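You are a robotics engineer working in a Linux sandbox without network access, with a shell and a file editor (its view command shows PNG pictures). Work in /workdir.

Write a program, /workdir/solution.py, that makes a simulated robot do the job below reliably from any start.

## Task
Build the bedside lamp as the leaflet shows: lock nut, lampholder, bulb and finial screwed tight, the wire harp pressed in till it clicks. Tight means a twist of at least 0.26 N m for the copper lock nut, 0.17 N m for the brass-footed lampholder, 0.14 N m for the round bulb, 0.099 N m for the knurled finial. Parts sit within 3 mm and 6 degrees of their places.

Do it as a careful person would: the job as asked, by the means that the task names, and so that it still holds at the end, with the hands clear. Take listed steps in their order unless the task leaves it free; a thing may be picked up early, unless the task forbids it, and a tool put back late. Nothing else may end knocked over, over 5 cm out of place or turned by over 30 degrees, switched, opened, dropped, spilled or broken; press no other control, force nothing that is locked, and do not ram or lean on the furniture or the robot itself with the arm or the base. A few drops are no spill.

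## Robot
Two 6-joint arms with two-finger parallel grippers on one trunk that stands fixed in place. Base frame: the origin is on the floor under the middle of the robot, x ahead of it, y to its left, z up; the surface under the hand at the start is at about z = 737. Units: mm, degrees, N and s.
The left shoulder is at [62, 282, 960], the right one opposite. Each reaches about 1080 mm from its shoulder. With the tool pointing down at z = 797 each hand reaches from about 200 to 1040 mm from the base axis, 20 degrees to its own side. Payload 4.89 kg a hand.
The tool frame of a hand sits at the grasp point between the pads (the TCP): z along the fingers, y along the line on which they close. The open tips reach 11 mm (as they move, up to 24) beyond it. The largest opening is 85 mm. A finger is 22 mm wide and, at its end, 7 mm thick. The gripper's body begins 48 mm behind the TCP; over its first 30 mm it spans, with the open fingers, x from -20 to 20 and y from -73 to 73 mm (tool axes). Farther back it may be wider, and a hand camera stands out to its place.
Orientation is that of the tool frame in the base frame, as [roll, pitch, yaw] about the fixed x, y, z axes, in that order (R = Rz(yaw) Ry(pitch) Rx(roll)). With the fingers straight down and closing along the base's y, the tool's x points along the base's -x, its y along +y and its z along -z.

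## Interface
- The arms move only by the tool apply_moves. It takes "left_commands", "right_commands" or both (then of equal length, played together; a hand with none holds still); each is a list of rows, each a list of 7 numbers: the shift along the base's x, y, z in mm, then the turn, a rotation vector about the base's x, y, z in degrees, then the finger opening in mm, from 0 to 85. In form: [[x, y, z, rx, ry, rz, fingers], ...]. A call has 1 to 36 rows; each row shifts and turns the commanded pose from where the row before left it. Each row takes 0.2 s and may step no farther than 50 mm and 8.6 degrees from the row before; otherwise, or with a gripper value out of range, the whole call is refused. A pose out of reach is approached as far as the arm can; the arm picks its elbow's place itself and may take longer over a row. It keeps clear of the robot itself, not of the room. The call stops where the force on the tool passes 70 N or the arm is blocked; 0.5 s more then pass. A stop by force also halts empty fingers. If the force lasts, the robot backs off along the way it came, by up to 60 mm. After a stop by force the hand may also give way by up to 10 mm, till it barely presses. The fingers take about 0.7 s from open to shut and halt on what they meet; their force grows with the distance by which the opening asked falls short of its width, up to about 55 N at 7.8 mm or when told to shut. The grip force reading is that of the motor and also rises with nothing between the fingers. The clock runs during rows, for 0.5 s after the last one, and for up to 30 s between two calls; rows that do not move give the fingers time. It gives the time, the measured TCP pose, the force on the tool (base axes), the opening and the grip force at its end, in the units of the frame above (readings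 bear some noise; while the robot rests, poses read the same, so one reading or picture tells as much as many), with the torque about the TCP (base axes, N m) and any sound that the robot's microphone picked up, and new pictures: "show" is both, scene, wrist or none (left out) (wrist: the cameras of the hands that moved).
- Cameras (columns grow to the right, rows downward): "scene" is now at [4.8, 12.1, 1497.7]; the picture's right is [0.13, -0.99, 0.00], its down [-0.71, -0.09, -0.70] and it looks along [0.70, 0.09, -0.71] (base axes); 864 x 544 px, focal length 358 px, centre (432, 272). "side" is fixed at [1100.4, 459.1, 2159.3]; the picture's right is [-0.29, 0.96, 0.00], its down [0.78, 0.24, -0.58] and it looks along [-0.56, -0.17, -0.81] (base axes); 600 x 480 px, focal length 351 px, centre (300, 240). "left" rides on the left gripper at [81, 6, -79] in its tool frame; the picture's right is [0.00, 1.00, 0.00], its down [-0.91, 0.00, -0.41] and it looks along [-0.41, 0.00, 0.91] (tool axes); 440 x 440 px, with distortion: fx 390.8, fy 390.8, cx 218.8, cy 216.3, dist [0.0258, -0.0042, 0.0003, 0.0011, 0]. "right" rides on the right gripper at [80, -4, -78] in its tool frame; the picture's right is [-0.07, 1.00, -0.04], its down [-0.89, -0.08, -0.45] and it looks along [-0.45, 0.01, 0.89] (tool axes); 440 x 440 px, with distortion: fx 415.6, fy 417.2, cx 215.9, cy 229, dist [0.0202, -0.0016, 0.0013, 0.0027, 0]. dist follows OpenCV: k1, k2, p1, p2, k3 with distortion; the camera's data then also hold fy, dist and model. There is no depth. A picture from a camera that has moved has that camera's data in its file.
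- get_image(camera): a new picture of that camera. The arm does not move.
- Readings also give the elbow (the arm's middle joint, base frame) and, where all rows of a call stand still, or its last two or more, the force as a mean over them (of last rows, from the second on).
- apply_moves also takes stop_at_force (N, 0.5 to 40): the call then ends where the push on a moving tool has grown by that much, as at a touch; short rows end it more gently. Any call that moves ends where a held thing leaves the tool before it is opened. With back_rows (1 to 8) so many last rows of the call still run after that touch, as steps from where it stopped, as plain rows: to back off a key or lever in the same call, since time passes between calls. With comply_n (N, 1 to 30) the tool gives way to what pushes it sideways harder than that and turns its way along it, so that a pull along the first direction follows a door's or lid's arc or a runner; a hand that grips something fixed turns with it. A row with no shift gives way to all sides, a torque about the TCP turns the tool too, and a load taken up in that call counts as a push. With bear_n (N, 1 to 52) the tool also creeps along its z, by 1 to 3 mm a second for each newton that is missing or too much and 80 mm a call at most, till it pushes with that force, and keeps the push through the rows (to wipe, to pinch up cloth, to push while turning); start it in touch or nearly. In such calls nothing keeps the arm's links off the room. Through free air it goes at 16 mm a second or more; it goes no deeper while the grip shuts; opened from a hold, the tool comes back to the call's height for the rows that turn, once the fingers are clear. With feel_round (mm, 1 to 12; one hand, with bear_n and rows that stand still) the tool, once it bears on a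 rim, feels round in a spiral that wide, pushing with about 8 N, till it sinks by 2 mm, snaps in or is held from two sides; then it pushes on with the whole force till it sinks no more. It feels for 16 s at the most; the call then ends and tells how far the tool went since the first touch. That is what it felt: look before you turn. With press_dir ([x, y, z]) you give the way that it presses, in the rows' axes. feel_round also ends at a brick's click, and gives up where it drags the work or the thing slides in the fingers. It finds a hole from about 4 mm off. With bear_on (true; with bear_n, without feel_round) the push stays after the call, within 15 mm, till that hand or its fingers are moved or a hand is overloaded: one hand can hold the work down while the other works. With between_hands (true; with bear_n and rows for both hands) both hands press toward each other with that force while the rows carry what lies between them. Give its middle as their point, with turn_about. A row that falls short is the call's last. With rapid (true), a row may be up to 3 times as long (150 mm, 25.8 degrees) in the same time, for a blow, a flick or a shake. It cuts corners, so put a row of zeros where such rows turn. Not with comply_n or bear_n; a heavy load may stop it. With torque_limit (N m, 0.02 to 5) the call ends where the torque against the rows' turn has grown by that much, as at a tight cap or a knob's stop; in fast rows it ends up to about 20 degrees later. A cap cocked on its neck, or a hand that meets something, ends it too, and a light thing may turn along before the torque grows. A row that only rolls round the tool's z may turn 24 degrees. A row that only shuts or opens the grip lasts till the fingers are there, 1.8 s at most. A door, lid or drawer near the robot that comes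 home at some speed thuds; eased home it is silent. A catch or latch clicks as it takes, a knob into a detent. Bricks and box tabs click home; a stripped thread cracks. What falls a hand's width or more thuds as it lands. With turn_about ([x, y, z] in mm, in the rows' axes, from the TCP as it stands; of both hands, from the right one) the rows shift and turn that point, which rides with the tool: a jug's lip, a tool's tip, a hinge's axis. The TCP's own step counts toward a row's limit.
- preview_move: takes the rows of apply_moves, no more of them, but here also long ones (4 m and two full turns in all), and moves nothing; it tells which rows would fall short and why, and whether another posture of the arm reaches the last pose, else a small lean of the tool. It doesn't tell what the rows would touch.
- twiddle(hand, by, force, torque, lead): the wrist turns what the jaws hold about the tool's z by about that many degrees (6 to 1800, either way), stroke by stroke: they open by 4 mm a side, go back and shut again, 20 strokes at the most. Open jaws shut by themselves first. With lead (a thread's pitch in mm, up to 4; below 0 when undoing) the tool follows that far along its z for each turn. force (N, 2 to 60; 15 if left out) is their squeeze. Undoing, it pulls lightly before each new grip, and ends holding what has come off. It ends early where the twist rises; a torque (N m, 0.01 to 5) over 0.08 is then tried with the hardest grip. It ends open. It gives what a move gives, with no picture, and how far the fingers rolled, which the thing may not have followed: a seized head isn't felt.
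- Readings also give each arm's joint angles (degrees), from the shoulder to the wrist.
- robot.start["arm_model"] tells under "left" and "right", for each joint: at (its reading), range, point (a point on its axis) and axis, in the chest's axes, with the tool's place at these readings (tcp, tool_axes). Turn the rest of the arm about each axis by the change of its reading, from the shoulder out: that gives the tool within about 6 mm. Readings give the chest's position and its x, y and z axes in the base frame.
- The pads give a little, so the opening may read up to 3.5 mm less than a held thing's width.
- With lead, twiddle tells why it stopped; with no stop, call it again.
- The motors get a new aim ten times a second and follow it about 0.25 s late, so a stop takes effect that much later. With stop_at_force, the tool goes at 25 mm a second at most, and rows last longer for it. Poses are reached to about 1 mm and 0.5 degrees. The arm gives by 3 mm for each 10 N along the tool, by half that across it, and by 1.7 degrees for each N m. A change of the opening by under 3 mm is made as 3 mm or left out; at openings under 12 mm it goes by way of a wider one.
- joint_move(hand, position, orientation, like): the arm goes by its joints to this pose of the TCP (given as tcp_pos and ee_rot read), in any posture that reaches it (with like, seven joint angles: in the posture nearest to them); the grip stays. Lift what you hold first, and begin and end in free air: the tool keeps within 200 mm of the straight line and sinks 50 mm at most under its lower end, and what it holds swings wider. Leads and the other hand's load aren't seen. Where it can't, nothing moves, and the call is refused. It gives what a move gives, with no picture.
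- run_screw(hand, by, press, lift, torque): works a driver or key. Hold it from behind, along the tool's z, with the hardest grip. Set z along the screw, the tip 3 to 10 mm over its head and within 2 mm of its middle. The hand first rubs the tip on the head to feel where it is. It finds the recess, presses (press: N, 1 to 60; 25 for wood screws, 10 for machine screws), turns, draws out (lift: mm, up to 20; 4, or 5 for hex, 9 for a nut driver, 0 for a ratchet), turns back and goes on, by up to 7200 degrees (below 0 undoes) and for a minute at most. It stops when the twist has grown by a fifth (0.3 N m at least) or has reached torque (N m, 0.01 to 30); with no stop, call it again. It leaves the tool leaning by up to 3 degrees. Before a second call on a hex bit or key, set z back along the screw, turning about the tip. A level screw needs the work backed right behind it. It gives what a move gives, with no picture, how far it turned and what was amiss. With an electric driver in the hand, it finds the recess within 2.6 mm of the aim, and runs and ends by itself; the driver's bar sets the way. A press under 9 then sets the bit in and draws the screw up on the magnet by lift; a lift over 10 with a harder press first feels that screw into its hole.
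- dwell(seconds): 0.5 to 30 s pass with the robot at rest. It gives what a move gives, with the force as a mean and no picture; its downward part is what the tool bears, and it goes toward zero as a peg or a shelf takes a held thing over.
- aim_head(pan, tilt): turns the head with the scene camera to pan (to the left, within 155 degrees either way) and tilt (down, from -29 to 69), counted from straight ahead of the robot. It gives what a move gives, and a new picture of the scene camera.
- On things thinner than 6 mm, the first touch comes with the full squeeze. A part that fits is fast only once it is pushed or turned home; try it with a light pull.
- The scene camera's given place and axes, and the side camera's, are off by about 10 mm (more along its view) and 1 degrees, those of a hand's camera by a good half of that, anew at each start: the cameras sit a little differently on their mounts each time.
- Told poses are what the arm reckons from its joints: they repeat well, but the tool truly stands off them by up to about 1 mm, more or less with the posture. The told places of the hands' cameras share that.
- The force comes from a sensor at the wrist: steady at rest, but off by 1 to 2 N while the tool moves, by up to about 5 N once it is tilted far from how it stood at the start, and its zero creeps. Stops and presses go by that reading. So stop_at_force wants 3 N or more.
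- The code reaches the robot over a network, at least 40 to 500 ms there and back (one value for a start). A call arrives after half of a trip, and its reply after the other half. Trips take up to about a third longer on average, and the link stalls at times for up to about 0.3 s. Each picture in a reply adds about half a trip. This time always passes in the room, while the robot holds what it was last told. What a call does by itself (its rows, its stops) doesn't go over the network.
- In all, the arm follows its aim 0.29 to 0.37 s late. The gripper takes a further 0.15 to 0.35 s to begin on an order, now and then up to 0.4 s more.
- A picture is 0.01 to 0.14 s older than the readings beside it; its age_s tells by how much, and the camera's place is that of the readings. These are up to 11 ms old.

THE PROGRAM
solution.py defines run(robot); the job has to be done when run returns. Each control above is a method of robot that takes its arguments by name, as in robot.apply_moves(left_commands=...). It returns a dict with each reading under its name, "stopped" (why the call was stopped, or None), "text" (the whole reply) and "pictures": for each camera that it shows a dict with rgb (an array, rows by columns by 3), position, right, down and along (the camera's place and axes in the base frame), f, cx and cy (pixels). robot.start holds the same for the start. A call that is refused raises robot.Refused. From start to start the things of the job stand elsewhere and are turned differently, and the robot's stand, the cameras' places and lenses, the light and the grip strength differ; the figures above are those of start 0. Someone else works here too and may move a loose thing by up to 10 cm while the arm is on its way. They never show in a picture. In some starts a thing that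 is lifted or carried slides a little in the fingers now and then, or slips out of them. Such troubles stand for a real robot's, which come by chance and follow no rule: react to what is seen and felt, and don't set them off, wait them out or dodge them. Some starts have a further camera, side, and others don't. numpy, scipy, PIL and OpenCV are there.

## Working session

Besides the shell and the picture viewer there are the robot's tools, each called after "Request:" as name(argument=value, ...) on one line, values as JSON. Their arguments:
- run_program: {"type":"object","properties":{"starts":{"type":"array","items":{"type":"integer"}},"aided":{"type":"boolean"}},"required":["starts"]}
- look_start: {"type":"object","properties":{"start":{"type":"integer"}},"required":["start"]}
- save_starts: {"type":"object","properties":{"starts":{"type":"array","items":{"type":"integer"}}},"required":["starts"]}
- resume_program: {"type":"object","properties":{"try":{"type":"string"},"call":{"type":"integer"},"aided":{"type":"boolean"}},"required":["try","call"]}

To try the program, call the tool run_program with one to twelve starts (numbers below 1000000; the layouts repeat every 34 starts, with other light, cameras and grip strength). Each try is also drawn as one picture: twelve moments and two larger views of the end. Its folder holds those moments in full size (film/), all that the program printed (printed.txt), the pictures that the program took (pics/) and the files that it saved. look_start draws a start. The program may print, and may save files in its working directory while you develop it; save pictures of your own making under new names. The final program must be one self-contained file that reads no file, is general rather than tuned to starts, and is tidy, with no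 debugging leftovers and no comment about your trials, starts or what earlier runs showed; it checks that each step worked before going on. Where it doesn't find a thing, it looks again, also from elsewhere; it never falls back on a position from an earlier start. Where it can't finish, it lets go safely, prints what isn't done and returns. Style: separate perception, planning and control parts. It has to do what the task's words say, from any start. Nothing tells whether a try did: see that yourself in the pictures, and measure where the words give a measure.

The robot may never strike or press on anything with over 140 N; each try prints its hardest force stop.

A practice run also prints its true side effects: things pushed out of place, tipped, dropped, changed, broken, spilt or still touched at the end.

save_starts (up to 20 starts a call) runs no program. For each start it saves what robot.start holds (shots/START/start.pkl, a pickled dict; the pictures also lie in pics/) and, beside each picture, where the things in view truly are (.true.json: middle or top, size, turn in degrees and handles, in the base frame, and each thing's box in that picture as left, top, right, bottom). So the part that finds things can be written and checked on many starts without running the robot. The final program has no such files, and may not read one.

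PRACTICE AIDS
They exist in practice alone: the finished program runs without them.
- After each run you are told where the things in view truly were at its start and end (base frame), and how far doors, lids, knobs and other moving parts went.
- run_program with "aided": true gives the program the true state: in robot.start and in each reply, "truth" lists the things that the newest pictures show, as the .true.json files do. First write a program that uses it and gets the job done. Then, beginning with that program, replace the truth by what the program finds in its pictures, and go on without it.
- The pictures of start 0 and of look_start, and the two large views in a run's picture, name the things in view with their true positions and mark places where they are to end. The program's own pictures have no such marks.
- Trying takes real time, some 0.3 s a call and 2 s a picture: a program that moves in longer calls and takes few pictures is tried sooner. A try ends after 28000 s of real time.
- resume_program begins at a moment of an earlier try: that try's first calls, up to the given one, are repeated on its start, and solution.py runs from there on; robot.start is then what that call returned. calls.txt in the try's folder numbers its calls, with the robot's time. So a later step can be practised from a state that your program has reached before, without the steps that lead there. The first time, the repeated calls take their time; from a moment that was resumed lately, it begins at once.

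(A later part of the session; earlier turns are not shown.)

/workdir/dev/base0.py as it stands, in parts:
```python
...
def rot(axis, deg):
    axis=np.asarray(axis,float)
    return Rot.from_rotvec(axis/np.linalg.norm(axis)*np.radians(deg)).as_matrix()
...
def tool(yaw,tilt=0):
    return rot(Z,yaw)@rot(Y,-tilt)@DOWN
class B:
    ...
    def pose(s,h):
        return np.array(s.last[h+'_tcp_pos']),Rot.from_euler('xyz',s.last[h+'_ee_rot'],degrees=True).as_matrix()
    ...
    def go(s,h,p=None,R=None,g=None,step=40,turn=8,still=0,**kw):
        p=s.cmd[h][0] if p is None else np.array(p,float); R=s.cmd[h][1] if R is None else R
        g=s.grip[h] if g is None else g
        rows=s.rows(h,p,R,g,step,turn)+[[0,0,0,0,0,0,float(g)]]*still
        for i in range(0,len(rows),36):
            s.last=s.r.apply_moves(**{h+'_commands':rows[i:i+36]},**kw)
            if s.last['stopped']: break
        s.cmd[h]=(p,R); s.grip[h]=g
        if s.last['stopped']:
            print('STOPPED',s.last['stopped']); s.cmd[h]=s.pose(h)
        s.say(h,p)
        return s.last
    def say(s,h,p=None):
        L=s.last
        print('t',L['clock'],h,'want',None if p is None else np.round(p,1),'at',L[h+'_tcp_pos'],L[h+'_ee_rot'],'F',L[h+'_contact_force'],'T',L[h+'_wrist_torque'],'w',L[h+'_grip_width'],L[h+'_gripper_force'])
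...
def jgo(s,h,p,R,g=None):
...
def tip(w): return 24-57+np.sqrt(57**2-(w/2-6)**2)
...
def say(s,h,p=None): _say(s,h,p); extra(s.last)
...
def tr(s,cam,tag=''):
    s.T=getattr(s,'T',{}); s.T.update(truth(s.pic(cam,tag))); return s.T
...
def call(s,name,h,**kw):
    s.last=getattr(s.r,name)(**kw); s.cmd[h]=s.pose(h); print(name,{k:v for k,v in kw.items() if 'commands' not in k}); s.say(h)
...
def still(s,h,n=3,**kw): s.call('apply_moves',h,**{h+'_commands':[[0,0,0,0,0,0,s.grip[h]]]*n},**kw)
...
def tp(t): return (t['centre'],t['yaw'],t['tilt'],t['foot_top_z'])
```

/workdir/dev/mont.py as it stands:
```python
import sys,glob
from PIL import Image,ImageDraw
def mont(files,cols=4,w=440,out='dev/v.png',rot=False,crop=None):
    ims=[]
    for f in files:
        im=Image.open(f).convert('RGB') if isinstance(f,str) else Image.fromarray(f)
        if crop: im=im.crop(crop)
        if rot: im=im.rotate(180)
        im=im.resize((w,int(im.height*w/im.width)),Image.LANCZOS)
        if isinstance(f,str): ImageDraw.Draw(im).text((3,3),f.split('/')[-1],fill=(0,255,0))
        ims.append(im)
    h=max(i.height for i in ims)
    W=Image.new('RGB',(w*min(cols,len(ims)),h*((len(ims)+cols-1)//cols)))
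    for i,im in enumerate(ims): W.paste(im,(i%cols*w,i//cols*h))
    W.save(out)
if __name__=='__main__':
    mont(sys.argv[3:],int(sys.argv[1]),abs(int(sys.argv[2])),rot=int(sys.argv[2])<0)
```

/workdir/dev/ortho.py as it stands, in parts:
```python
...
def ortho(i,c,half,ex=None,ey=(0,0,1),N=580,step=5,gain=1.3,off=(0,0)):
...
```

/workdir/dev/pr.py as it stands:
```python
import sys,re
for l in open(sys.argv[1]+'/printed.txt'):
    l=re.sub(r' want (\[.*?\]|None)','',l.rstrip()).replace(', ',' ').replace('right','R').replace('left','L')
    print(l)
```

View /workdir/dev/v.png

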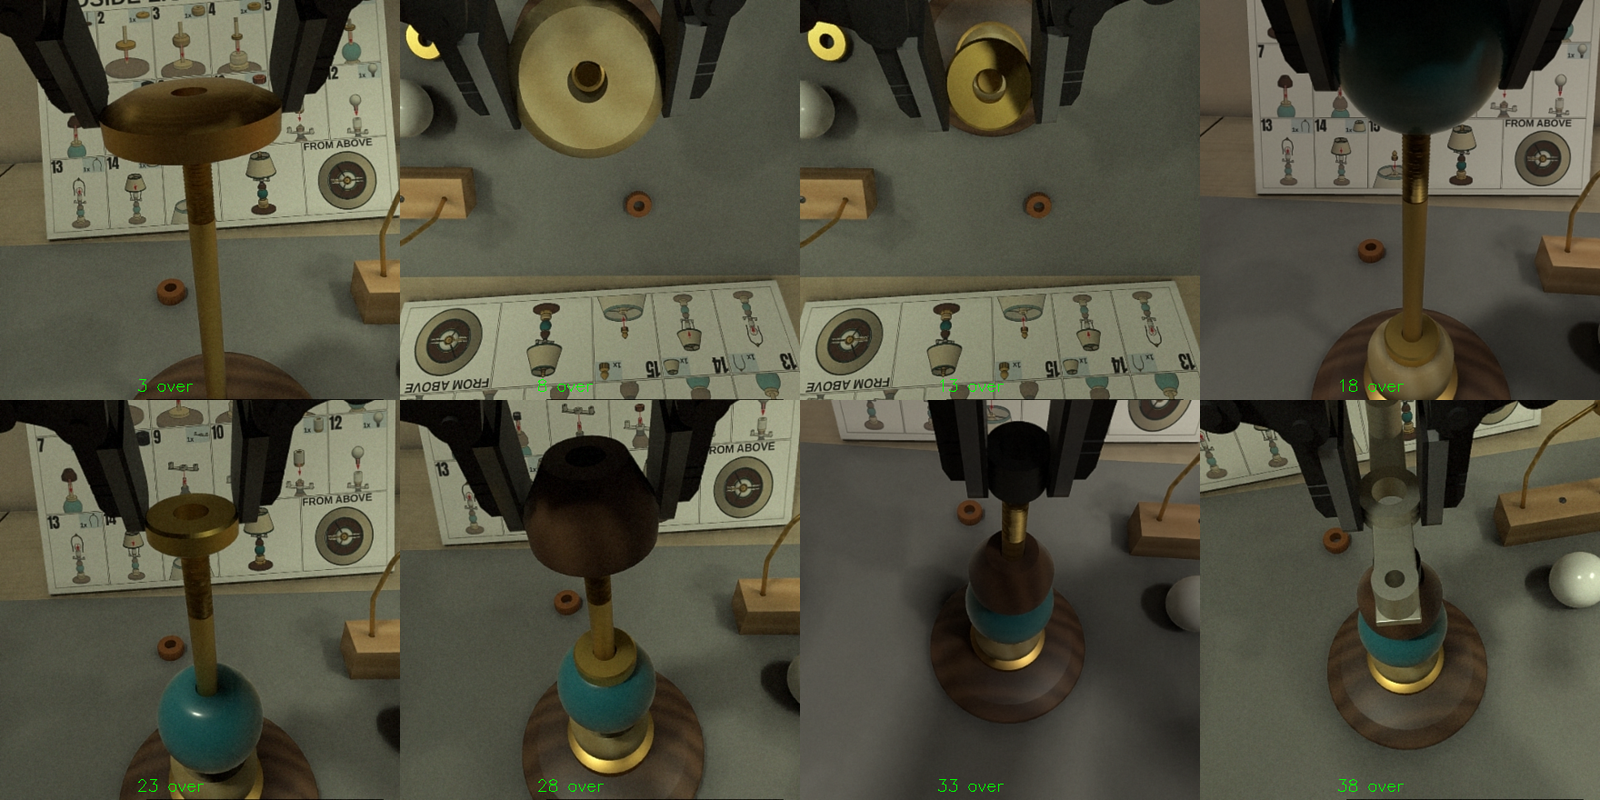

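```bash
cd /workdir; tail -1 runs/006_start0/calls.txt
sed -i "s/print('STOPPED',s.last\['stopped'\]); s.cmd\[h\]=s.pose(h)$/s.cmd[h]=s.pose(h)/" dev/base0.py
cat dev/base0.py > solution.py; cat >> solution.py <<'E'
def run(robot):
    b=B(robot); t0=time.time(); b.T={}; T=b.T; z0=737.3
    b.grip={'left':36,'right':37}
    home={'left':[550,480,1080],'right':[550,-350,1080]}
    b.jgo('right',home['right'],tool(0)); b.tr('scene')
    rod=np.array([770.3,30]); top=932
    n,h,w,H,gz,R=('copper lock nut','left',24,10,5,tool(0,20))
    c=np.array(T[n]['centre']); c[2]=z0+gz
    ct,st=-R[2,2],abs(R[2,0]); dz=min(10,(gz-1)/(ct+st)); 
    loc=np.array([-np.sign(R[2,0])*(11-dz)*.5,0,tip(w)-dz+1])
    p=c-R@loc
    b.jgo(h,[880,200,1000],tool(-50,20),44); R=tool(-50,20); p=c-R@loc
    b.jgo(h,p+[0,0,200],R); b.go(h,p+[0,0,8],step=20); b.go(h,p,stop_at_force=8); b.go(h,g=0); p=b.cmd[h][0]; off=p-[c[0],c[1],z0]
    b.go(h,[p[0],p[1],top+10+off[2]]); b.still(h)
    b.jgo(h,np.r_[rod,top+15]+off,R); b.go(h,np.r_[rod,top+4]+off,step=10); b.tr(h,'over'); print(tp(T[n]))
    b.go(h,np.r_[rod,top-8]+off,step=.5,stop_at_force=4); b.tr(h,'on'); print(tp(T[n]))
    b.still(h,3,bear_n=6,press_dir=[0,0,-1]); b.tr(h,'on'); print(tp(T[n]))
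    b.go(h,g=40);  b.tr(h,'free'); print(tp(T[n]))
    zb=T[n]['foot_top_z'][0]
    b.jgo(h,[*rod,zb+tip(w)+1.5],tool(0))
    for i in range(3):
        b.call('twiddle',h,hand=h,by=360 if i==0 else 1800,force=15,torque=0.35,lead=1.5); b.tr(h,'tw'); print(tp(T[n]),tp(T['harp saddle']),tp(T['round lamp foot']),time.time()-t0)
        if 'twist' in b.last['text']: break
    b.go(h,[*rod,1000])
E
```

```text
159 266.1 s get_image
```

Request:
resume_program(try="006_start0", call=199, aided=true)

```text
refused: call: 1 to 159 in that try
```

Request:
resume_program(try="006_start0", call=159, aided=true)

```text
start 0: the program ran to its end; ended at 470 s after 26 calls; force stops 0; side effects: none; picture: runs/007_start0/film.png
truly, at the start (base frame, mm): round lamp foot middle [778.0, 100.0, 835.0], turned 86.0 degrees; brass foot cup middle [619.0, -221.0, 743.0], turned 57.0 degrees; maple barrel middle [641.0, 57.0, 752.0], turned -99.0 degrees; brass ring middle [747.0, -101.0, 741.0], turned 122.0 degrees; glazed ball middle [655.0, 266.0, 760.0], turned -64.0 degrees; brass ring middle [660.0, 127.0, 741.0], turned 11.0 degrees; walnut cone middle [665.0, -36.0, 751.0], turned -102.0 degrees; black neck sleeve middle [649.0, 356.0, 744.0], turned -26.0 degrees; harp saddle middle [776.0, -280.0, 746.0], turned -11.0 degrees; linen shade middle [811.0, 295.0, 787.0], turned 29.0 degrees; copper lock nut middle [905.0, 64.0, 742.0], turned 171.0 degrees; brass-footed lampholder middle [694.0, -239.0, 753.0], turned 137.0 degrees; round bulb middle [796.0, -139.0, 755.0], turned -131.0 degrees; wire harp middle [872.0, -143.0, 811.0], turned -95.0 degrees; knurled finial middle [810.0, -216.0, 745.0], turned 173.0 degrees; lantern pane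 middle [666.0, 487.0, 801.0], turned -95.0 degrees
truly, at the end (base frame, mm): round lamp foot middle [770.0, 30.0, 835.0], turned 86.0 degrees; brass foot cup middle [771.0, 30.0, 766.0], turned 56.0 degrees; maple barrel middle [771.0, 30.0, 787.0], turned -100.0 degrees; brass ring middle [771.0, 29.0, 858.0], turned 122.0 degrees; glazed ball middle [771.0, 30.0, 832.0], turned -64.0 degrees; brass ring middle [771.0, 30.0, 805.0], turned 10.0 degrees; walnut cone middle [770.0, 30.0, 876.0], turned -102.0 degrees; black neck sleeve middle [770.0, 30.0, 896.0], turned -26.0 degrees; harp saddle middle [770.0, 30.0, 912.0], turned 3.0 degrees; linen shade middle [811.0, 295.0, 787.0], turned 29.0 degrees; copper lock nut middle [770.0, 30.0, 919.0], turned 6.0 degrees; brass-footed lampholder middle [694.0, -239.0, 753.0], turned 137.0 degrees; round bulb middle [796.0, -139.0, 755.0], turned -131.0 degrees; wire harp middle [872.0, -143.0, 811.0], turned -95.0 degrees; knurled finial middle [810.0, -216.0, 745.0], turned 173.0 degrees; leaflet middle [1089.0, 8.0, 861.0], turned -91.0 degrees
 19.7, 130.1] F [-0.3, -0.8, 0.6] T [0.13, -0.01, 0.03] w 23.9 54.8
([771.0, 30.0, 941.0], 170.0, 0, [936.0, 947.0])
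t 293.4 left want [767.9  32.8 950.6] at [768.6, 32.9, 951.1] [179.8, 19.7, 130.1] F [-0.3, -1.2, -0.8] T [0.14, -0.02, 0.04] w 23.9 54.6
([771.0, 30.0, 929.0], 170.0, 0, [924.0, 935.0])
apply_moves {'bear_n': 6, 'press_dir': [0, 0, -1]}
t 294.8 left want None at [768.0, 33.0, 946.7] [179.8, 19.9, 130.1] F [0.8, -0.8, 6.8] T [0.08, 0.25, 0.0] w 23.9 54.8
([770.0, 30.0, 925.0], 170.0, 0, [920.0, 930.0])
t 296.6 left want [768.   33.  946.7] at [768.0, 33.0, 946.7] [179.9, 19.8, 130.1] F [0.9, -1.1, -0.3] T [0.12, 0.14, 0.0] w 40.3 0.1
([770.0, 30.0, 925.0], 170.0, 0, [920.0, 930.0])
SHORT clock: 299.0
left_tcp_pos: [770.2, 30.1, 940.8]
left_ee_rot: [-179.9, -0.2, -179.9]
left_contact_force: [-0.3, -1.6, 0.2]
left_wrist_torque: [0.23, -0.03, -0.01]
left_grip_width: 40.3
left_gripper_force: 0.2
left_joint angles: [19.2, 47.4, 0.0, 52.1, 99.4, 89.8, 19.3]
left_elbow: [353.1, 310.9, 1248
t 299.0 left want [770.3  30.  945.2] at [770.2, 30.1, 940.8] [-179.9, -0.2, -179.9] F [-0.3, -1.6, 0.2] T [0.23, -0.03, -0.01] w 40.3 0.2
twiddle {'hand': 'left', 'by': 360, 'force': 15, 'torque': 0.35, 'lead': 1.5}
t 328.9 left want None at [770.1, 30.5, 941.0] [-179.0, 0.1, -179.8] F [-0.4, -1.2, -0.1] T [0.17, -0.06, -0.03] w 36.0 0.1
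   >> fingers rolled: 360.0 | strokes: 4
([770.0, 30.0, 924.0], 171.0, 0, [919.0, 929.0]) ([771.0, 30.0, 912.0], -11.0, 0, [903.0, 920.0]) ([770.0, 30.0, 835.0], 86.0, 0, [737.0, 932.0]) 97.32412934303284
twiddle {'hand': 'left', 'by': 1800, 'force': 15, 'torque': 0.35, 'lead': 1.5}
t 400.7 left want None at [771.6, 30.1, 937.7] [179.1, 0.2, 9.1] F [-0.7, -0.7, -0.4] T [0.09, -0.1, 0.01] w 36.3 0.1
   >> fingers rolled: 1070.0 | strokes: 7
([770.0, 30.0, 921.0], -177.0, 0, [916.0, 926.0]) ([771.0, 30.0, 912.0], -11.0, 0, [903.0, 920.0]) ([770.0, 30.0, 835.0], 86.0, 0, [737.0, 932.0]) 231.53817701339722
twiddle {'hand': 'left', 'by': 1800, 'force': 15, 'torque': 0.35, 'lead': 1.5}
t 468.6 left want None at [771.6, 29.6, 934.4] [178.9, 0.2, 9.0] F [-0.3, -1.3, 0.3] T [0.19, -0.05, 0.01] w 35.3 0.0
   >> fingers rolled: 900.0 | strokes: 6
([770.0, 30.0, 919.0], 6.0, 0, [913.0, 924.0]) ([770.0, 30.0, 912.0], 3.0, 0, [904.0, 920.0]) ([770.0, 30.0, 835.0], 86.0, 0, [737.0, 932.0]) 383.28006172180176
t 470.4 left want [ 770.3   30.  1000. ] at [769.5, 30.2, 1000.1] [178.9, 0.2, 9.0] F [0.2, -0.8, -0.4] T [0.11, 0.03, -0.02] w 40.3 0.0
```

```bash
cd /workdir; cat >> dev/base0.py <<'E'
def q6(s,h): return s.last[h+'_joint angles'][6]*(1 if h=='right' else -1)
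def roll(s,h,deg,dz=0,rate=23.5,pre=None,post=0,**kw):
    """deg>0: clockwise seen from above"""
    n=int(np.ceil(abs(deg)/rate)); rows=[]
    if pre is not None: s.grip[h]=pre; rows=[[0,0,0,0,0,0,float(pre)]]
    ax=s.cmd[h][1][:,2]
    rows+=[[*(ax*dz/n),*(ax*deg/n),s.grip[h]]]*n+[[0,0,0,0,0,0,s.grip[h]]]*post
    s.last=s.r.apply_moves(**{h+'_commands':np.array(rows).tolist()},**kw)
    p,R=s.cmd[h]; s.cmd[h]=(p+ax*dz,rot(ax,deg)@R)
    if s.last['stopped']: s.cmd[h]=s.pose(h)
    print('q6',q6(s,h),end=' '); s.say(h)
def screw(s,h,w,n,name,lead,lim):
    for i in range(n):
        s.roll(h,-165-q6(s,h),pre=w+6)
        s.roll(h,330,dz=lead*330/360,pre=w-4,torque_limit=lim)
        st=s.last['stopped']
        if i%2==0 or st: s.tr(h); print(tp(s.T[name]),tp(s.T['harp saddle']),tp(s.T['round lamp foot']),time.time()%10000)
        if st: break
B.roll=roll;B.screw=screw
E
cat dev/base0.py > solution.py; cat >> solution.py <<'E'
def run(robot):
    b=B(robot); t0=time.time(); b.T={}; T=b.T; z0=737.3
    b.grip={'left':36,'right':37}
    home={'left':[550,480,1080],'right':[550,-350,1080]}
    b.jgo('right',home['right'],tool(0)); b.tr('scene')
    rod=np.array([770.3,30]); top=932
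    n,h,w,H,gz,R=('copper lock nut','left',24,10,5,tool(0,20))
    c=np.array(T[n]['centre']); c[2]=z0+gz
    ct,st=-R[2,2],abs(R[2,0]); dz=min(10,(gz-1)/(ct+st)); 
    loc=np.array([-np.sign(R[2,0])*(11-dz)*.5,0,tip(w)-dz+1])
    p=c-R@loc
    b.jgo(h,[880,200,1000],tool(-50,20),44); R=tool(-50,20); p=c-R@loc
    b.jgo(h,p+[0,0,200],R); b.go(h,p+[0,0,8],step=20); b.go(h,p,stop_at_force=8); b.go(h,g=0); p=b.cmd[h][0]; off=p-[c[0],c[1],z0]
    b.go(h,[p[0],p[1],top+10+off[2]])
    b.jgo(h,np.r_[rod,top+15]+off,R)
    for d in ([0,1.5],[0,2.5],[2.5,0],[0,0]):
        b.go(h,np.r_[rod+d,top+3]+off,step=10); print('offset',d)
        b.go(h,np.r_[rod+d,top-15]+off,step=1,stop_at_force=4); print('bottom',b.pose(h)[0][2]-off[2])
        if d!=[0,0]: b.go(h,np.r_[rod+d,top+3]+off,step=10)
    b.tr(h,'on'); print(tp(T[n]))
    b.go(h,g=40);  b.tr(h,'free'); print(tp(T[n]))
    zb=T[n]['foot_top_z'][0]
    b.go(h,b.cmd[h][0]+[0,0,15]); b.jgo(h,[*rod,zb+40],tool(0)); b.go(h,[*rod,zb+tip(w)+2.5])
    b.screw(h,w,10,n,1.25,0.12)
    b.go(h,g=0); b.still(h)
    for i in range(10):
        b.roll(h,4,rate=2,post=3)
        if abs(b.last[h+'_wrist_torque'][2])>.4: break
    b.tr(h); print(tp(T[n]),tp(T['harp saddle']),tp(T['round lamp foot']))
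    b.go(h,g=w+6)
    b.go(h,[*rod,1000])
E
```

```text
(no output)
```

Request:
resume_program(try="006_start0", call=159, aided=true)

```text
start 0: the program ran to its end; ended at 395 s after 59 calls; force stops 0; side effects: none; picture: runs/008_start0/film.png
truly, at the start (base frame, mm): round lamp foot middle [778.0, 100.0, 835.0], turned 86.0 degrees; brass foot cup middle [619.0, -221.0, 743.0], turned 57.0 degrees; maple barrel middle [641.0, 57.0, 752.0], turned -99.0 degrees; brass ring middle [747.0, -101.0, 741.0], turned 122.0 degrees; glazed ball middle [655.0, 266.0, 760.0], turned -64.0 degrees; brass ring middle [660.0, 127.0, 741.0], turned 11.0 degrees; walnut cone middle [665.0, -36.0, 751.0], turned -102.0 degrees; black neck sleeve middle [649.0, 356.0, 744.0], turned -26.0 degrees; harp saddle middle [776.0, -280.0, 746.0], turned -11.0 degrees; linen shade middle [811.0, 295.0, 787.0], turned 29.0 degrees; copper lock nut middle [905.0, 64.0, 742.0], turned 171.0 degrees; brass-footed lampholder middle [694.0, -239.0, 753.0], turned 137.0 degrees; round bulb middle [796.0, -139.0, 755.0], turned -131.0 degrees; wire harp middle [872.0, -143.0, 811.0], turned -95.0 degrees; knurled finial middle [810.0, -216.0, 745.0], turned 173.0 degrees; lantern pane middle [666.0, 487.0, 801.0], turned -95.0 degrees
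truly, at the end (base frame, mm): round lamp foot middle [770.0, 30.0, 835.0], turned 86.0 degrees; brass foot cup middle [771.0, 30.0, 766.0], turned 56.0 degrees; maple barrel middle [770.0, 30.0, 787.0], turned -100.0 degrees; glazed ball middle [770.0, 30.0, 832.0], turned -64.0 degrees; walnut cone middle [770.0, 30.0, 876.0], turned -103.0 degrees; black neck sleeve middle [770.0, 30.0, 896.0], turned -27.0 degrees; harp saddle middle [770.0, 30.0, 912.0], turned -11.0 degrees; linen shade middle [811.0, 295.0, 787.0], turned 29.0 degrees; copper lock nut middle [770.0, 30.0, 918.0], turned 86.0 degrees; brass-footed lampholder middle [694.0, -239.0, 753.0], turned 137.0 degrees; round bulb middle [796.0, -139.0, 755.0], turned -131.0 degrees; wire harp middle [872.0, -143.0, 811.0], turned -95.0 degrees; knurled finial middle [810.0, -216.0, 745.0], turned 173.0 degrees; leaflet middle [1089.0, 8.0, 861.0], turned -91.0 degrees; orange duster middle [741.0, -478.0, 739.0], its own corners [[600.0, -335.0, 738.0], [594.0, -617.0, 738.0], [882.0, -622.0, 738.0], [887.0, -340.0, 738.0]], 99% lying open
7.2] [179.8, 0.0, -33.9] F [-0.4, -0.4, -0.2] T [0.07, -0.05, -0.01] w 30.4 0.1
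q6 165.0 t 370.0 left want None at [770.3, 30.1, 936.3] [179.8, 0.0, -4.2] F [-0.2, -0.7, 2.9] T [0.15, -0.05, 0.02] w 24.5 26.1
([770.0, 30.0, 919.0], 17.0, 0, [913.0, 924.0]) ([770.0, 30.0, 912.0], -11.0, 0, [904.0, 920.0]) ([770.0, 30.0, 835.0], 86.0, 0, [737.0, 932.0]) 3139.336489915848
q6 -165.0 t 374.4 left want None at [770.5, 29.8, 935.7] [179.7, -0.1, -34.1] F [-0.1, -0.2, 1.0] T [0.02, 0.0, -0.01] w 30.4 0.1
q6 98.9 t 378.7 left want None at [770.4, 30.2, 935.0] [179.7, -0.2, 61.8] F [1.0, -1.6, 0.9] T [0.21, -0.01, -0.17] w 24.5 22.7
   >> stopped in row 14 (left hand): the torque grew by the amount asked; the commanded pose is now the measured one
([770.0, 30.0, 918.0], 113.0, 0, [913.0, 923.0]) ([770.0, 30.0, 912.0], -11.0, 0, [903.0, 920.0]) ([770.0, 30.0, 835.0], 86.0, 0, [737.0, 932.0]) 3164.5610315799713
t 379.8 left want [770.4  30.2 935. ] at [770.4, 30.2, 935.1] [179.7, -0.2, 62.2] F [0.2, -1.6, 0.2] T [0.24, 0.0, -0.14] w 24.5 52.7
apply_moves {}
t 381.1 left want None at [770.4, 30.2, 935.1] [179.7, -0.2, 62.3] F [0.2, -1.1, 0.3] T [0.18, 0.01, -0.08] w 24.5 53.2
q6 101.8 t 382.8 left want None at [770.4, 30.2, 935.1] [179.7, -0.2, 58.9] F [0.0, -0.8, -0.1] T [0.09, 0.02, 0.16] w 24.5 52.3
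q6 106.0 t 384.5 left want None at [770.4, 30.2, 935.0] [179.7, -0.2, 54.8] F [-0.8, -0.8, 1.0] T [0.08, -0.11, 0.21] w 24.5 53.0
q6 109.8 t 386.2 left want None at [770.4, 30.2, 935.0] [179.7, -0.2, 51.0] F [-0.4, -1.9, -0.1] T [0.27, -0.04, 0.21] w 24.5 52.1
q6 113.8 t 387.9 left want None at [770.4, 30.2, 935.0] [179.7, -0.2, 47.0] F [0.6, -1.0, 0.5] T [0.11, 0.1, 0.29] w 24.5 52.1
q6 117.6 t 389.6 left want None at [770.5, 30.2, 935.0] [179.7, -0.2, 43.1] F [-0.2, -1.5, 0.1] T [0.2, -0.05, 0.3] w 24.5 53.1
q6 121.7 t 391.3 left want None at [770.5, 30.2, 935.0] [179.8, -0.2, 39.1] F [0.0, -0.2, 0.4] T [0.01, 0.0, 0.38] w 24.5 52.4
q6 125.7 t 393.0 left want None at [770.5, 30.2, 935.0] [179.8, -0.2, 35.1] F [0.1, -1.6, 0.5] T [0.19, 0.01, 0.44] w 24.5 52.8
([770.0, 30.0, 918.0], 86.0, 0, [913.0, 923.0]) ([770.0, 30.0, 912.0], -11.0, 0, [903.0, 920.0]) ([770.0, 30.0, 835.0], 86.0, 0, [737.0, 932.0])
t 394.3 left want [770.4  30.2 935.1] at [770.5, 30.2, 935.0] [179.8, -0.1, 34.5] F [0.3, -1.2, 0.7] T [0.15, 0.05, -0.01] w 30.4 0.0
t 395.4 left want [ 770.3   30.  1000. ] at [769.9, 30.1, 999.3] [179.7, -0.2, 34.5] F [-0.9, -1.6, 0.6] T [0.24, -0.15, -0.03] w 30.4 0.1
```

```bash
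cd /workdir; python3 dev/pr.py runs/008_start0 | tail -n +9 | cut -c1-200 | head -52; tail -1 runs/008_start0/calls.txt
```

```text
t 286.6 L at [768.0 34.9 961.4] [179.8 20.2 130.0] F [-0.2 -0.8 0.9] T [0.13 0.01 0.01] w 23.6 54.7
offset [0 1.5]
t 288.8 L at [768.2 33.3 956.6] [179.9 20.3 130.0] F [0.8 -4.6 1.7] T [0.13 -0.03 0.07] w 23.6 55.0
   >> stopped in row 8 (L hand): the force on the tool changed by as much as was asked; the commanded pose now lies on the row's line as far along as the tool got
bottom 929.9904529826227
t 289.7 L at [767.7 35.8 961.6] [179.8 20.1 130.0] F [0.9 -1.5 -0.3] T [0.18 0.12 0.01] w 23.6 55.1
t 290.6 L at [767.7 36.7 961.5] [179.8 20.2 130.0] F [0.5 -1.7 -0.4] T [0.21 0.06 0.03] w 23.6 54.5
offset [0 2.5]
t 292.6 L at [767.7 36.8 958.9] [179.8 20.2 130.0] F [-0.2 -1.3 0.6] T [0.16 -0.02 0.05] w 23.6 54.9
   >> stopped in row 7 (L hand): the force on the tool changed by as much as was asked; the commanded pose now lies on the row's line as far along as the tool got
bottom 932.2904529826227
t 293.5 L at [768.0 34.9 961.3] [179.8 20.2 130.0] F [-0.3 -1.2 0.4] T [0.17 0.01 0.04] w 23.6 54.9
t 294.4 L at [770.4 33.1 961.1] [179.8 20.1 130.0] F [0.6 -1.2 0.1] T [0.13 0.11 0.02] w 23.6 54.4
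offset [2.5 0]
t 296.3 L at [770.7 33.0 958.9] [179.8 20.2 130.0] F [1.1 -1.3 1.2] T [0.15 0.16 0.01] w 23.6 54.9
   >> stopped in row 7 (L hand): the force on the tool changed by as much as was asked; the commanded pose now lies on the row's line as far along as the tool got
bottom 932.2904529826227
t 297.2 L at [770.5 33.2 961.3] [179.8 20.2 130.0] F [0.2 -1.9 -0.4] T [0.21 0.03 0.05] w 23.6 55.0
t 298.1 L at [767.7 32.7 961.3] [179.8 20.2 130.0] F [0.5 -0.8 -0.8] T [0.06 0.05 0.02] w 23.6 54.6
offset [0 0]
t 302.3 L at [768.0 32.8 947.0] [179.9 20.2 130.0] F [0.2 -1.8 0.5] T [0.18 0.0 0.07] w 23.6 54.6
   >> stopped in row 18 (L hand): the force on the tool changed by as much as was asked; the commanded pose now lies on the row's line as far along as the tool got
bottom 920.3904529826227
([770.0 30.0 925.0] 168.0 0 [920.0 930.0])
t 303.7 L at [768.0 32.8 946.9] [179.9 20.2 130.0] F [0.0 -1.8 -0.4] T [0.21 -0.01 0.05] w 40.3 0.0
([770.0 30.0 925.0] 168.0 0 [920.0 930.0])
t 304.7 L at [767.6 32.7 961.2] [179.9 20.2 130.1] F [-0.8 -2.2 0.0] T [0.27 -0.11 0.1] w 40.3 0.0
t 307.0 L at [770.1 30.1 958.9] [179.7 0.0 -179.9] F [-0.2 -0.9 0.7] T [0.13 -0.02 -0.02] w 40.3 0.1
t 307.9 L at [770.1 30.0 946.1] [179.8 0.0 180.0] F [0.0 -1.4 0.6] T [0.18 0.0 -0.01] w 40.3 0.0
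q6 -165.0 t 310.9 L at [770.4 29.5 946.1] [179.8 0.1 -34.2] F [-0.6 -0.9 0.3] T [0.15 -0.07 0.0] w 30.4 0.0
q6 165.1 t 315.2 L at [770.4 30.1 945.2] [179.8 -0.3 -4.3] F [3.2 -0.5 3.2] T [0.1 0.0 0.01] w 24.5 26.3
([770.0 30.0 924.0] -162.0 0 [919.0 929.0]) ([770.0 30.0 912.0] -11.0 0 [903.0 920.0]) ([770.0 30.0 835.0] 86.0 0 [737.0 932.0]) 3005.9431326389313
q6 -165.1 t 320.0 L at [769.9 29.9 944.7] [-179.9 -0.3 -34.2] F [-0.4 -1.0 0.0] T [0.16 -0.05 -0.01] w 30.4 0.0
q6 165.0 t 324.7 L at [770.2 30.3 943.7] [-179.9 0.0 -4.3] F [0.5 -0.4 3.1] T [0.14 0.02 0.01] w 24.5 22.9
q6 -165.1 t 328.8 L at [769.9 29.8 942.6] [179.7 -0.1 -34.1] F [0.5 -0.9 0.5] T [0.13 0.07 -0.02] w 29.4 0.1
q6 164.9 t 333.9 L at [770.0 30.3 942.0] [179.7 -0.1 -4.1] F [-0.6 0.0 2.4] T [0.1 -0.07 -0.01] w 24.5 21.3
([770.0 30.0 922.0] -102.0 0 [917.0 928.0]) ([770.0 30.0 912.0] -11.0 0 [903.0 920.0]) ([770.0 30.0 835.0] 86.0 0 [737.0 932.0]) 3050.5462353229523
q6 -165.0 t 338.3 L at [769.7 30.1 941.6] [179.7 0.0 -34.2] F [-0.4 -0.8 0.5] T [0.1 -0.04 -0.01] w 30.4 0.1
q6 165.3 t 343.1 L at [770.2 30.1 940.7] [179.8 0.0 -4.5] F [-0.7 0.2 2.8] T [0.06 -0.14 0.03] w 23.9 20.4
q6 -165.0 t 347.4 L at [769.9 29.9 939.7] [179.7 -0.1 -34.2] F [-0.4 -0.5 0.2] T [0.08 -0.05 -0.01] w 30.1 0.0
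q6 164.7 t 351.7 L at [770.2 30.2 938.8] [179.8 -0.3 -3.9] F [-0.4 0.7 2.8] T [-0.01 -0.03 0.02] w 23.6 21.0
([770.0 30.0 920.0] -43.0 0 [915.0 926.0]) ([770.0 30.0 912.0] -11.0 0 [904.0 920.0]) ([770.0 30.0 835.0] 86.0 0 [737.0 932.0]) 3093.213423728943
q6 -164.9 t 356.1 L at [770.3 30.0 938.4] [179.9 0.0 -34.3] F [0.5 -0.1 0.9] T [0.01 0.07 -0.01] w 30.1 0.0
q6 165.2 t 360.4 L at [770.3 30.0 938.0] [179.9 0.0 -4.4] F [0.2 -0.5 2.7] T [0.11 0.0 0.0] w 24.5 20.6
q6 -165.3 t 364.5 L at [770.3 29.7 937.2] [179.8 0.0 -33.9] F [-0.4 -0.4 -0.2] T [0.07 -0.05 -0.01] w 30.4 0.1
q6 165.0 t 370.0 L at [770.3 30.1 936.3] [179.8 0.0 -4.2] F [-0.2 -0.7 2.9] T [0.15 -0.05 0.02] w 24.5 26.1
([770.0 30.0 919.0] 17.0 0 [913.0 924.0]) ([770.0 30.0 912.0] -11.0 0 [904.0 920.0]) ([770.0 30.0 835.0] 86.0 0 [737.0 932.0]) 3139.336489915848
q6 -165.0 t 374.4 L at [770.5 29.8 935.7] [179.7 -0.1 -34.1] F [-0.1 -0.2 1.0] T [0.02 0.0 -0.01] w 30.4 0.1
q6 98.9 t 378.7 L at [770.4 30.2 935.0] [179.7 -0.2 61.8] F [1.0 -1.6 0.9] T [0.21 -0.01 -0.17] w 24.5 22.7
   >> stopped in row 14 (L hand): the torque grew by the amount asked; the commanded pose is now the measured one
([770.0 30.0 918.0] 113.0 0 [913.0 923.0]) ([770.0 30.0 912.0] -11.0 0 [903.0 920.0]) ([770.0 30.0 835.0] 86.0 0 [737.0 932.0]) 3164.5610315799713
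t 379.8 L at [770.4 30.2 935.1] [179.7 -0.2 62.2] F [0.2 -1.6 0.2] T [0.24 0.0 -0.14] w 24.5 52.7
218 395.4 s apply_moves
```

```bash
cd /workdir
cat >> dev/base0.py <<'E'
class Q:
    def __init__(s,r): s._r=r; s.start=r.start
    def __getattr__(s,k): return getattr(s._r,k)
    def apply_moves(s,**kw):
        for k in('left_commands','right_commands'):
            if k in kw:
                a=np.array(kw[k],float); c=np.round(np.cumsum(a[:,:6],0),1); a[:,:6]=np.diff(np.r_[np.zeros((1,6)),c],axis=0); kw[k]=np.round(a,1).tolist()
        return s._r.apply_moves(**kw)
def ax(a): return np.array([np.cos(np.radians(a)),np.sin(np.radians(a)),0])
def lying(b,h,n,c,topdir,up,w,gz,pt,yaw2,rod,top,depth,dz=8,g=0):
    T=b.T
    R=tool(topdir+180,pt); loc=np.array([0,0,tip(w)-dz]); p=c-R@loc
    b.jgo(h,p+[0,0,200],R,w+18); b.go(h,p+[0,0,8],step=20); b.go(h,p,stop_at_force=8); b.go(h,g=g)
    b.go(h,p+[0,0,250]); R2=tool(yaw2,90-pt-up)@rot(Z,180); off=Z*gz-R2@loc
    b.jgo(h,np.r_[rod+[-50,-100],top+60]+off,R2); b.go(h,np.r_[rod,top+25]+off); b.go(h,np.r_[rod,top+5]+off,step=10); b.tr(h,'over'); print(tp(T[n]))
    off[:2]-=np.array(T[n]['centre'][:2])-rod; off[2]-=T[n]['foot_top_z'][0]-top-5
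    b.go(h,np.r_[rod,top+3]+off)
    b.go(h,np.r_[rod,top-depth]+off,step=1,stop_at_force=4); print('bottom',b.pose(h)[0][2]-off[2]); b.tr(h,'on'); print(tp(T[n]))
    b.go(h,g=w+16); b.go(h,b.cmd[h][0]-50*R2[:,2]); b.tr(h,'free'); print(tp(T[n]))
def tighten(b,h,n,lim,g):
    b.go(h,g=g)
    for i in range(14):
        b.roll(h,4,rate=4,post=1)
        if b.last[h+'_wrist_torque'][2]>lim: break
    b.tr(h); print(tp(b.T[n]),tp(b.T['harp saddle']),tp(b.T['round lamp foot']))
E
cat dev/base0.py > solution.py; cat >> solution.py <<'E'
def run(robot):
    b=B(Q(robot)); t0=time.time(); b.T={}; T=b.T; z0=737.3
    b.grip={'left':30,'right':37}
    home={'left':[550,480,1080],'right':[550,-350,1080]}
    b.jgo('left',home['left'],tool(0)); b.tr('scene')
    rod=np.array([770.3,30]); h='right'; n='brass-footed lampholder'
    lying(b,h,n,np.array([694,-239,753.3])+3*ax(137),137,0,32,24.5,20,60,rod,932,12)
    b.jgo(h,[600,-200,1050],b.cmd[h][1]); b.jgo(h,home[h],tool(0))
    h='left'; zb=T[n]['foot_top_z'][0]
    if zb<900: return
    b.jgo(h,[*rod,1040],tool(0),50); b.go(h,[*rod,zb+tip(32)+22])
    b.screw(h,32,9,n,1.0,0.08); tighten(b,h,n,.24,26); b.go(h,g=45); b.go(h,[*rod,1040]); b.tr(h,'top'); b.jgo(h,home[h],tool(0))
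    top=T[n]['foot_top_z'][1]
    h='right'; n='round bulb'
    lying(b,h,n,np.array([797.6,-126,760]),83,20,46,49,10,60,rod,top,20,dz=10,g=42)
    b.jgo(h,[600,-200,1070],b.cmd[h][1]); b.jgo(h,home[h],tool(0))
    h='left'; zb=T[n]['foot_top_z'][0]
    if zb<900: return
    b.jgo(h,[*rod,1080],tool(0),64); b.go(h,[*rod,zb+tip(46)+38])
    b.screw(h,46,9,n,1.8,0.07); tighten(b,h,n,.19,41); b.go(h,g=60); b.go(h,[*rod,1080]); b.tr(h,'top'); b.jgo(h,home[h],tool(0))
E
```

```text
(no output)
```

Request:
resume_program(try="008_start0", call=218, aided=true)

```text
start 0: the program ran to its end; ended at 587 s after 97 calls; force stops 0; side effects: none; picture: runs/009_start0/film.png
truly, at the start (base frame, mm): round lamp foot middle [778.0, 100.0, 835.0], turned 86.0 degrees; brass foot cup middle [619.0, -221.0, 743.0], turned 57.0 degrees; maple barrel middle [641.0, 57.0, 752.0], turned -99.0 degrees; brass ring middle [747.0, -101.0, 741.0], turned 122.0 degrees; glazed ball middle [655.0, 266.0, 760.0], turned -64.0 degrees; brass ring middle [660.0, 127.0, 741.0], turned 11.0 degrees; walnut cone middle [665.0, -36.0, 751.0], turned -102.0 degrees; black neck sleeve middle [649.0, 356.0, 744.0], turned -26.0 degrees; harp saddle middle [776.0, -280.0, 746.0], turned -11.0 degrees; linen shade middle [811.0, 295.0, 787.0], turned 29.0 degrees; copper lock nut middle [905.0, 64.0, 742.0], turned 171.0 degrees; brass-footed lampholder middle [694.0, -239.0, 753.0], turned 137.0 degrees; round bulb middle [796.0, -139.0, 755.0], turned -131.0 degrees; wire harp middle [872.0, -143.0, 811.0], turned -95.0 degrees; knurled finial middle [810.0, -216.0, 745.0], turned 173.0 degrees; lantern pane middle [666.0, 487.0, 801.0], turned -95.0 degrees
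truly, at the end (base frame, mm): round lamp foot middle [772.0, 28.0, 835.0], turned 69.0 degrees; brass foot cup middle [773.0, 28.0, 766.0], turned 39.0 degrees; maple barrel middle [772.0, 28.0, 787.0], turned -117.0 degrees; glazed ball middle [772.0, 28.0, 832.0], turned -81.0 degrees; walnut cone middle [772.0, 28.0, 876.0], turned -119.0 degrees; black neck sleeve middle [771.0, 28.0, 896.0], turned -44.0 degrees; harp saddle middle [772.0, 28.0, 912.0], turned -28.0 degrees; linen shade middle [811.0, 295.0, 787.0], turned 29.0 degrees; copper lock nut middle [772.0, 28.0, 918.0], turned 65.0 degrees; brass-footed lampholder middle [772.0, 28.0, 946.0], turned -51.0 degrees; round bulb middle [772.0, 28.0, 985.0], turned -56.0 degrees; wire harp middle [872.0, -143.0, 811.0], turned -95.0 degrees; knurled finial middle [810.0, -216.0, 745.0], turned 173.0 degrees; orange duster middle [741.0, -478.0, 739.0], its own corners [[600.0, -335.0, 738.0], [594.0, -617.0, 738.0], [882.0, -622.0, 738.0], [887.0, -340.0, 738.0]], 99% lying open; leaflet middle [1089.0, 8.0, 861.0], turned -91.0 degrees
 shoulder); short by 1.0 mm and 4.0 degrees)
q6 175.3 t 579.4 left want None at [769.5, 25.3, 1011.2] [-179.2, -0.3, -15.2] F [1.3, 3.9, 2.2] T [-0.02, -0.06, -0.03] w 45.0 16.1
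   >> left hand out of reach, approached as far as the arm can: row 1 (row 1: joint 6 at its end (1 is at the shoulder); short by 1.0 mm and 4.0 degrees)
q6 175.2 t 580.3 left want None at [768.3, 23.9, 1011.8] [-178.9, -0.5, -15.2] F [2.0, 3.0, 2.3] T [0.16, -0.08, 0.0] w 45.0 16.4
   >> left hand out of reach, approached as far as the arm can: row 1 (row 1: joint 6 at its end (1 is at the shoulder); short by 1.0 mm and 4.0 degrees)
q6 175.4 t 581.2 left want None at [768.6, 23.2, 1011.8] [-178.8, -0.4, -15.5] F [1.3, 3.3, 2.2] T [0.12, -0.03, 0.11] w 45.0 16.5
   >> left hand out of reach, approached as far as the arm can: row 1 (row 1: joint 6 at its end (1 is at the shoulder); short by 1.0 mm and 4.0 degrees)
q6 175.4 t 582.1 left want None at [767.9, 22.4, 1012.1] [-178.6, -0.5, -15.7] F [2.5, 3.0, 2.3] T [0.28, -0.09, 0.03] w 45.0 16.0
   >> left hand out of reach, approached as far as the arm can: row 1 (row 1: joint 6 at its end (1 is at the shoulder); short by 1.0 mm and 4.0 degrees)
q6 175.3 t 583.0 left want None at [768.3, 21.6, 1012.0] [-178.5, -0.3, -15.7] F [1.8, 4.0, 3.3] T [0.19, -0.16, 0.0] w 45.0 15.7
   >> left hand out of reach, approached as far as the arm can: row 1 (row 1: joint 6 at its end (1 is at the shoulder); short by 1.0 mm and 4.0 degrees)
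([769.0, 22.0, 987.0], -56.0, 2, [950.0, 1024.0]) ([770.0, 24.0, 913.0], -28.0, 2, [905.0, 922.0]) ([771.0, 26.0, 836.0], 69.0, 2, [737.0, 936.0])
t 585.2 left want [ 770.4   29.7 1010.7] at [768.2, 21.9, 1011.6] [-178.6, -0.3, -15.7] F [0.1, -0.5, 0.1] T [0.08, 0.02, -0.02] w 60.5 0.1
t 586.3 left want [ 770.3   30.  1080. ] at [766.7, 20.7, 1080.1] [-178.6, -0.3, -15.7] F [-0.2, -1.3, 0.9] T [0.17, -0.04, -0.03] w 60.5 0.1
SHORT clock: 587.3
left_tcp_pos: [766.4, 21.6, 1080.4]
left_ee_rot: [-178.6, -0.3, -15.7]
left_contact_force: [-0.5, -1.1, 0.7]
left_wrist_torque: [0.14, -0.08, -0.02]
left_grip_width: 60.5
left_gripper_force: 0.0
left_joint angles: [20.3, 48.0, 0.0, 30.6, 78.8, 91.4, -175.4]
left_elbow: [354.1, 304.0, 12
t 587.3 left want [ 550.  480. 1080.] at [766.4, 21.6, 1080.4] [-178.6, -0.3, -15.7] F [-0.5, -1.1, 0.7] T [0.14, -0.08, -0.02] w 60.5 0.0
   >> left hand out of reach, approached as far as the arm can: row 1 (row 1: joint 6 at its end (1 is at the shoulder); short by 24.0 mm and 5.0 degrees)
```

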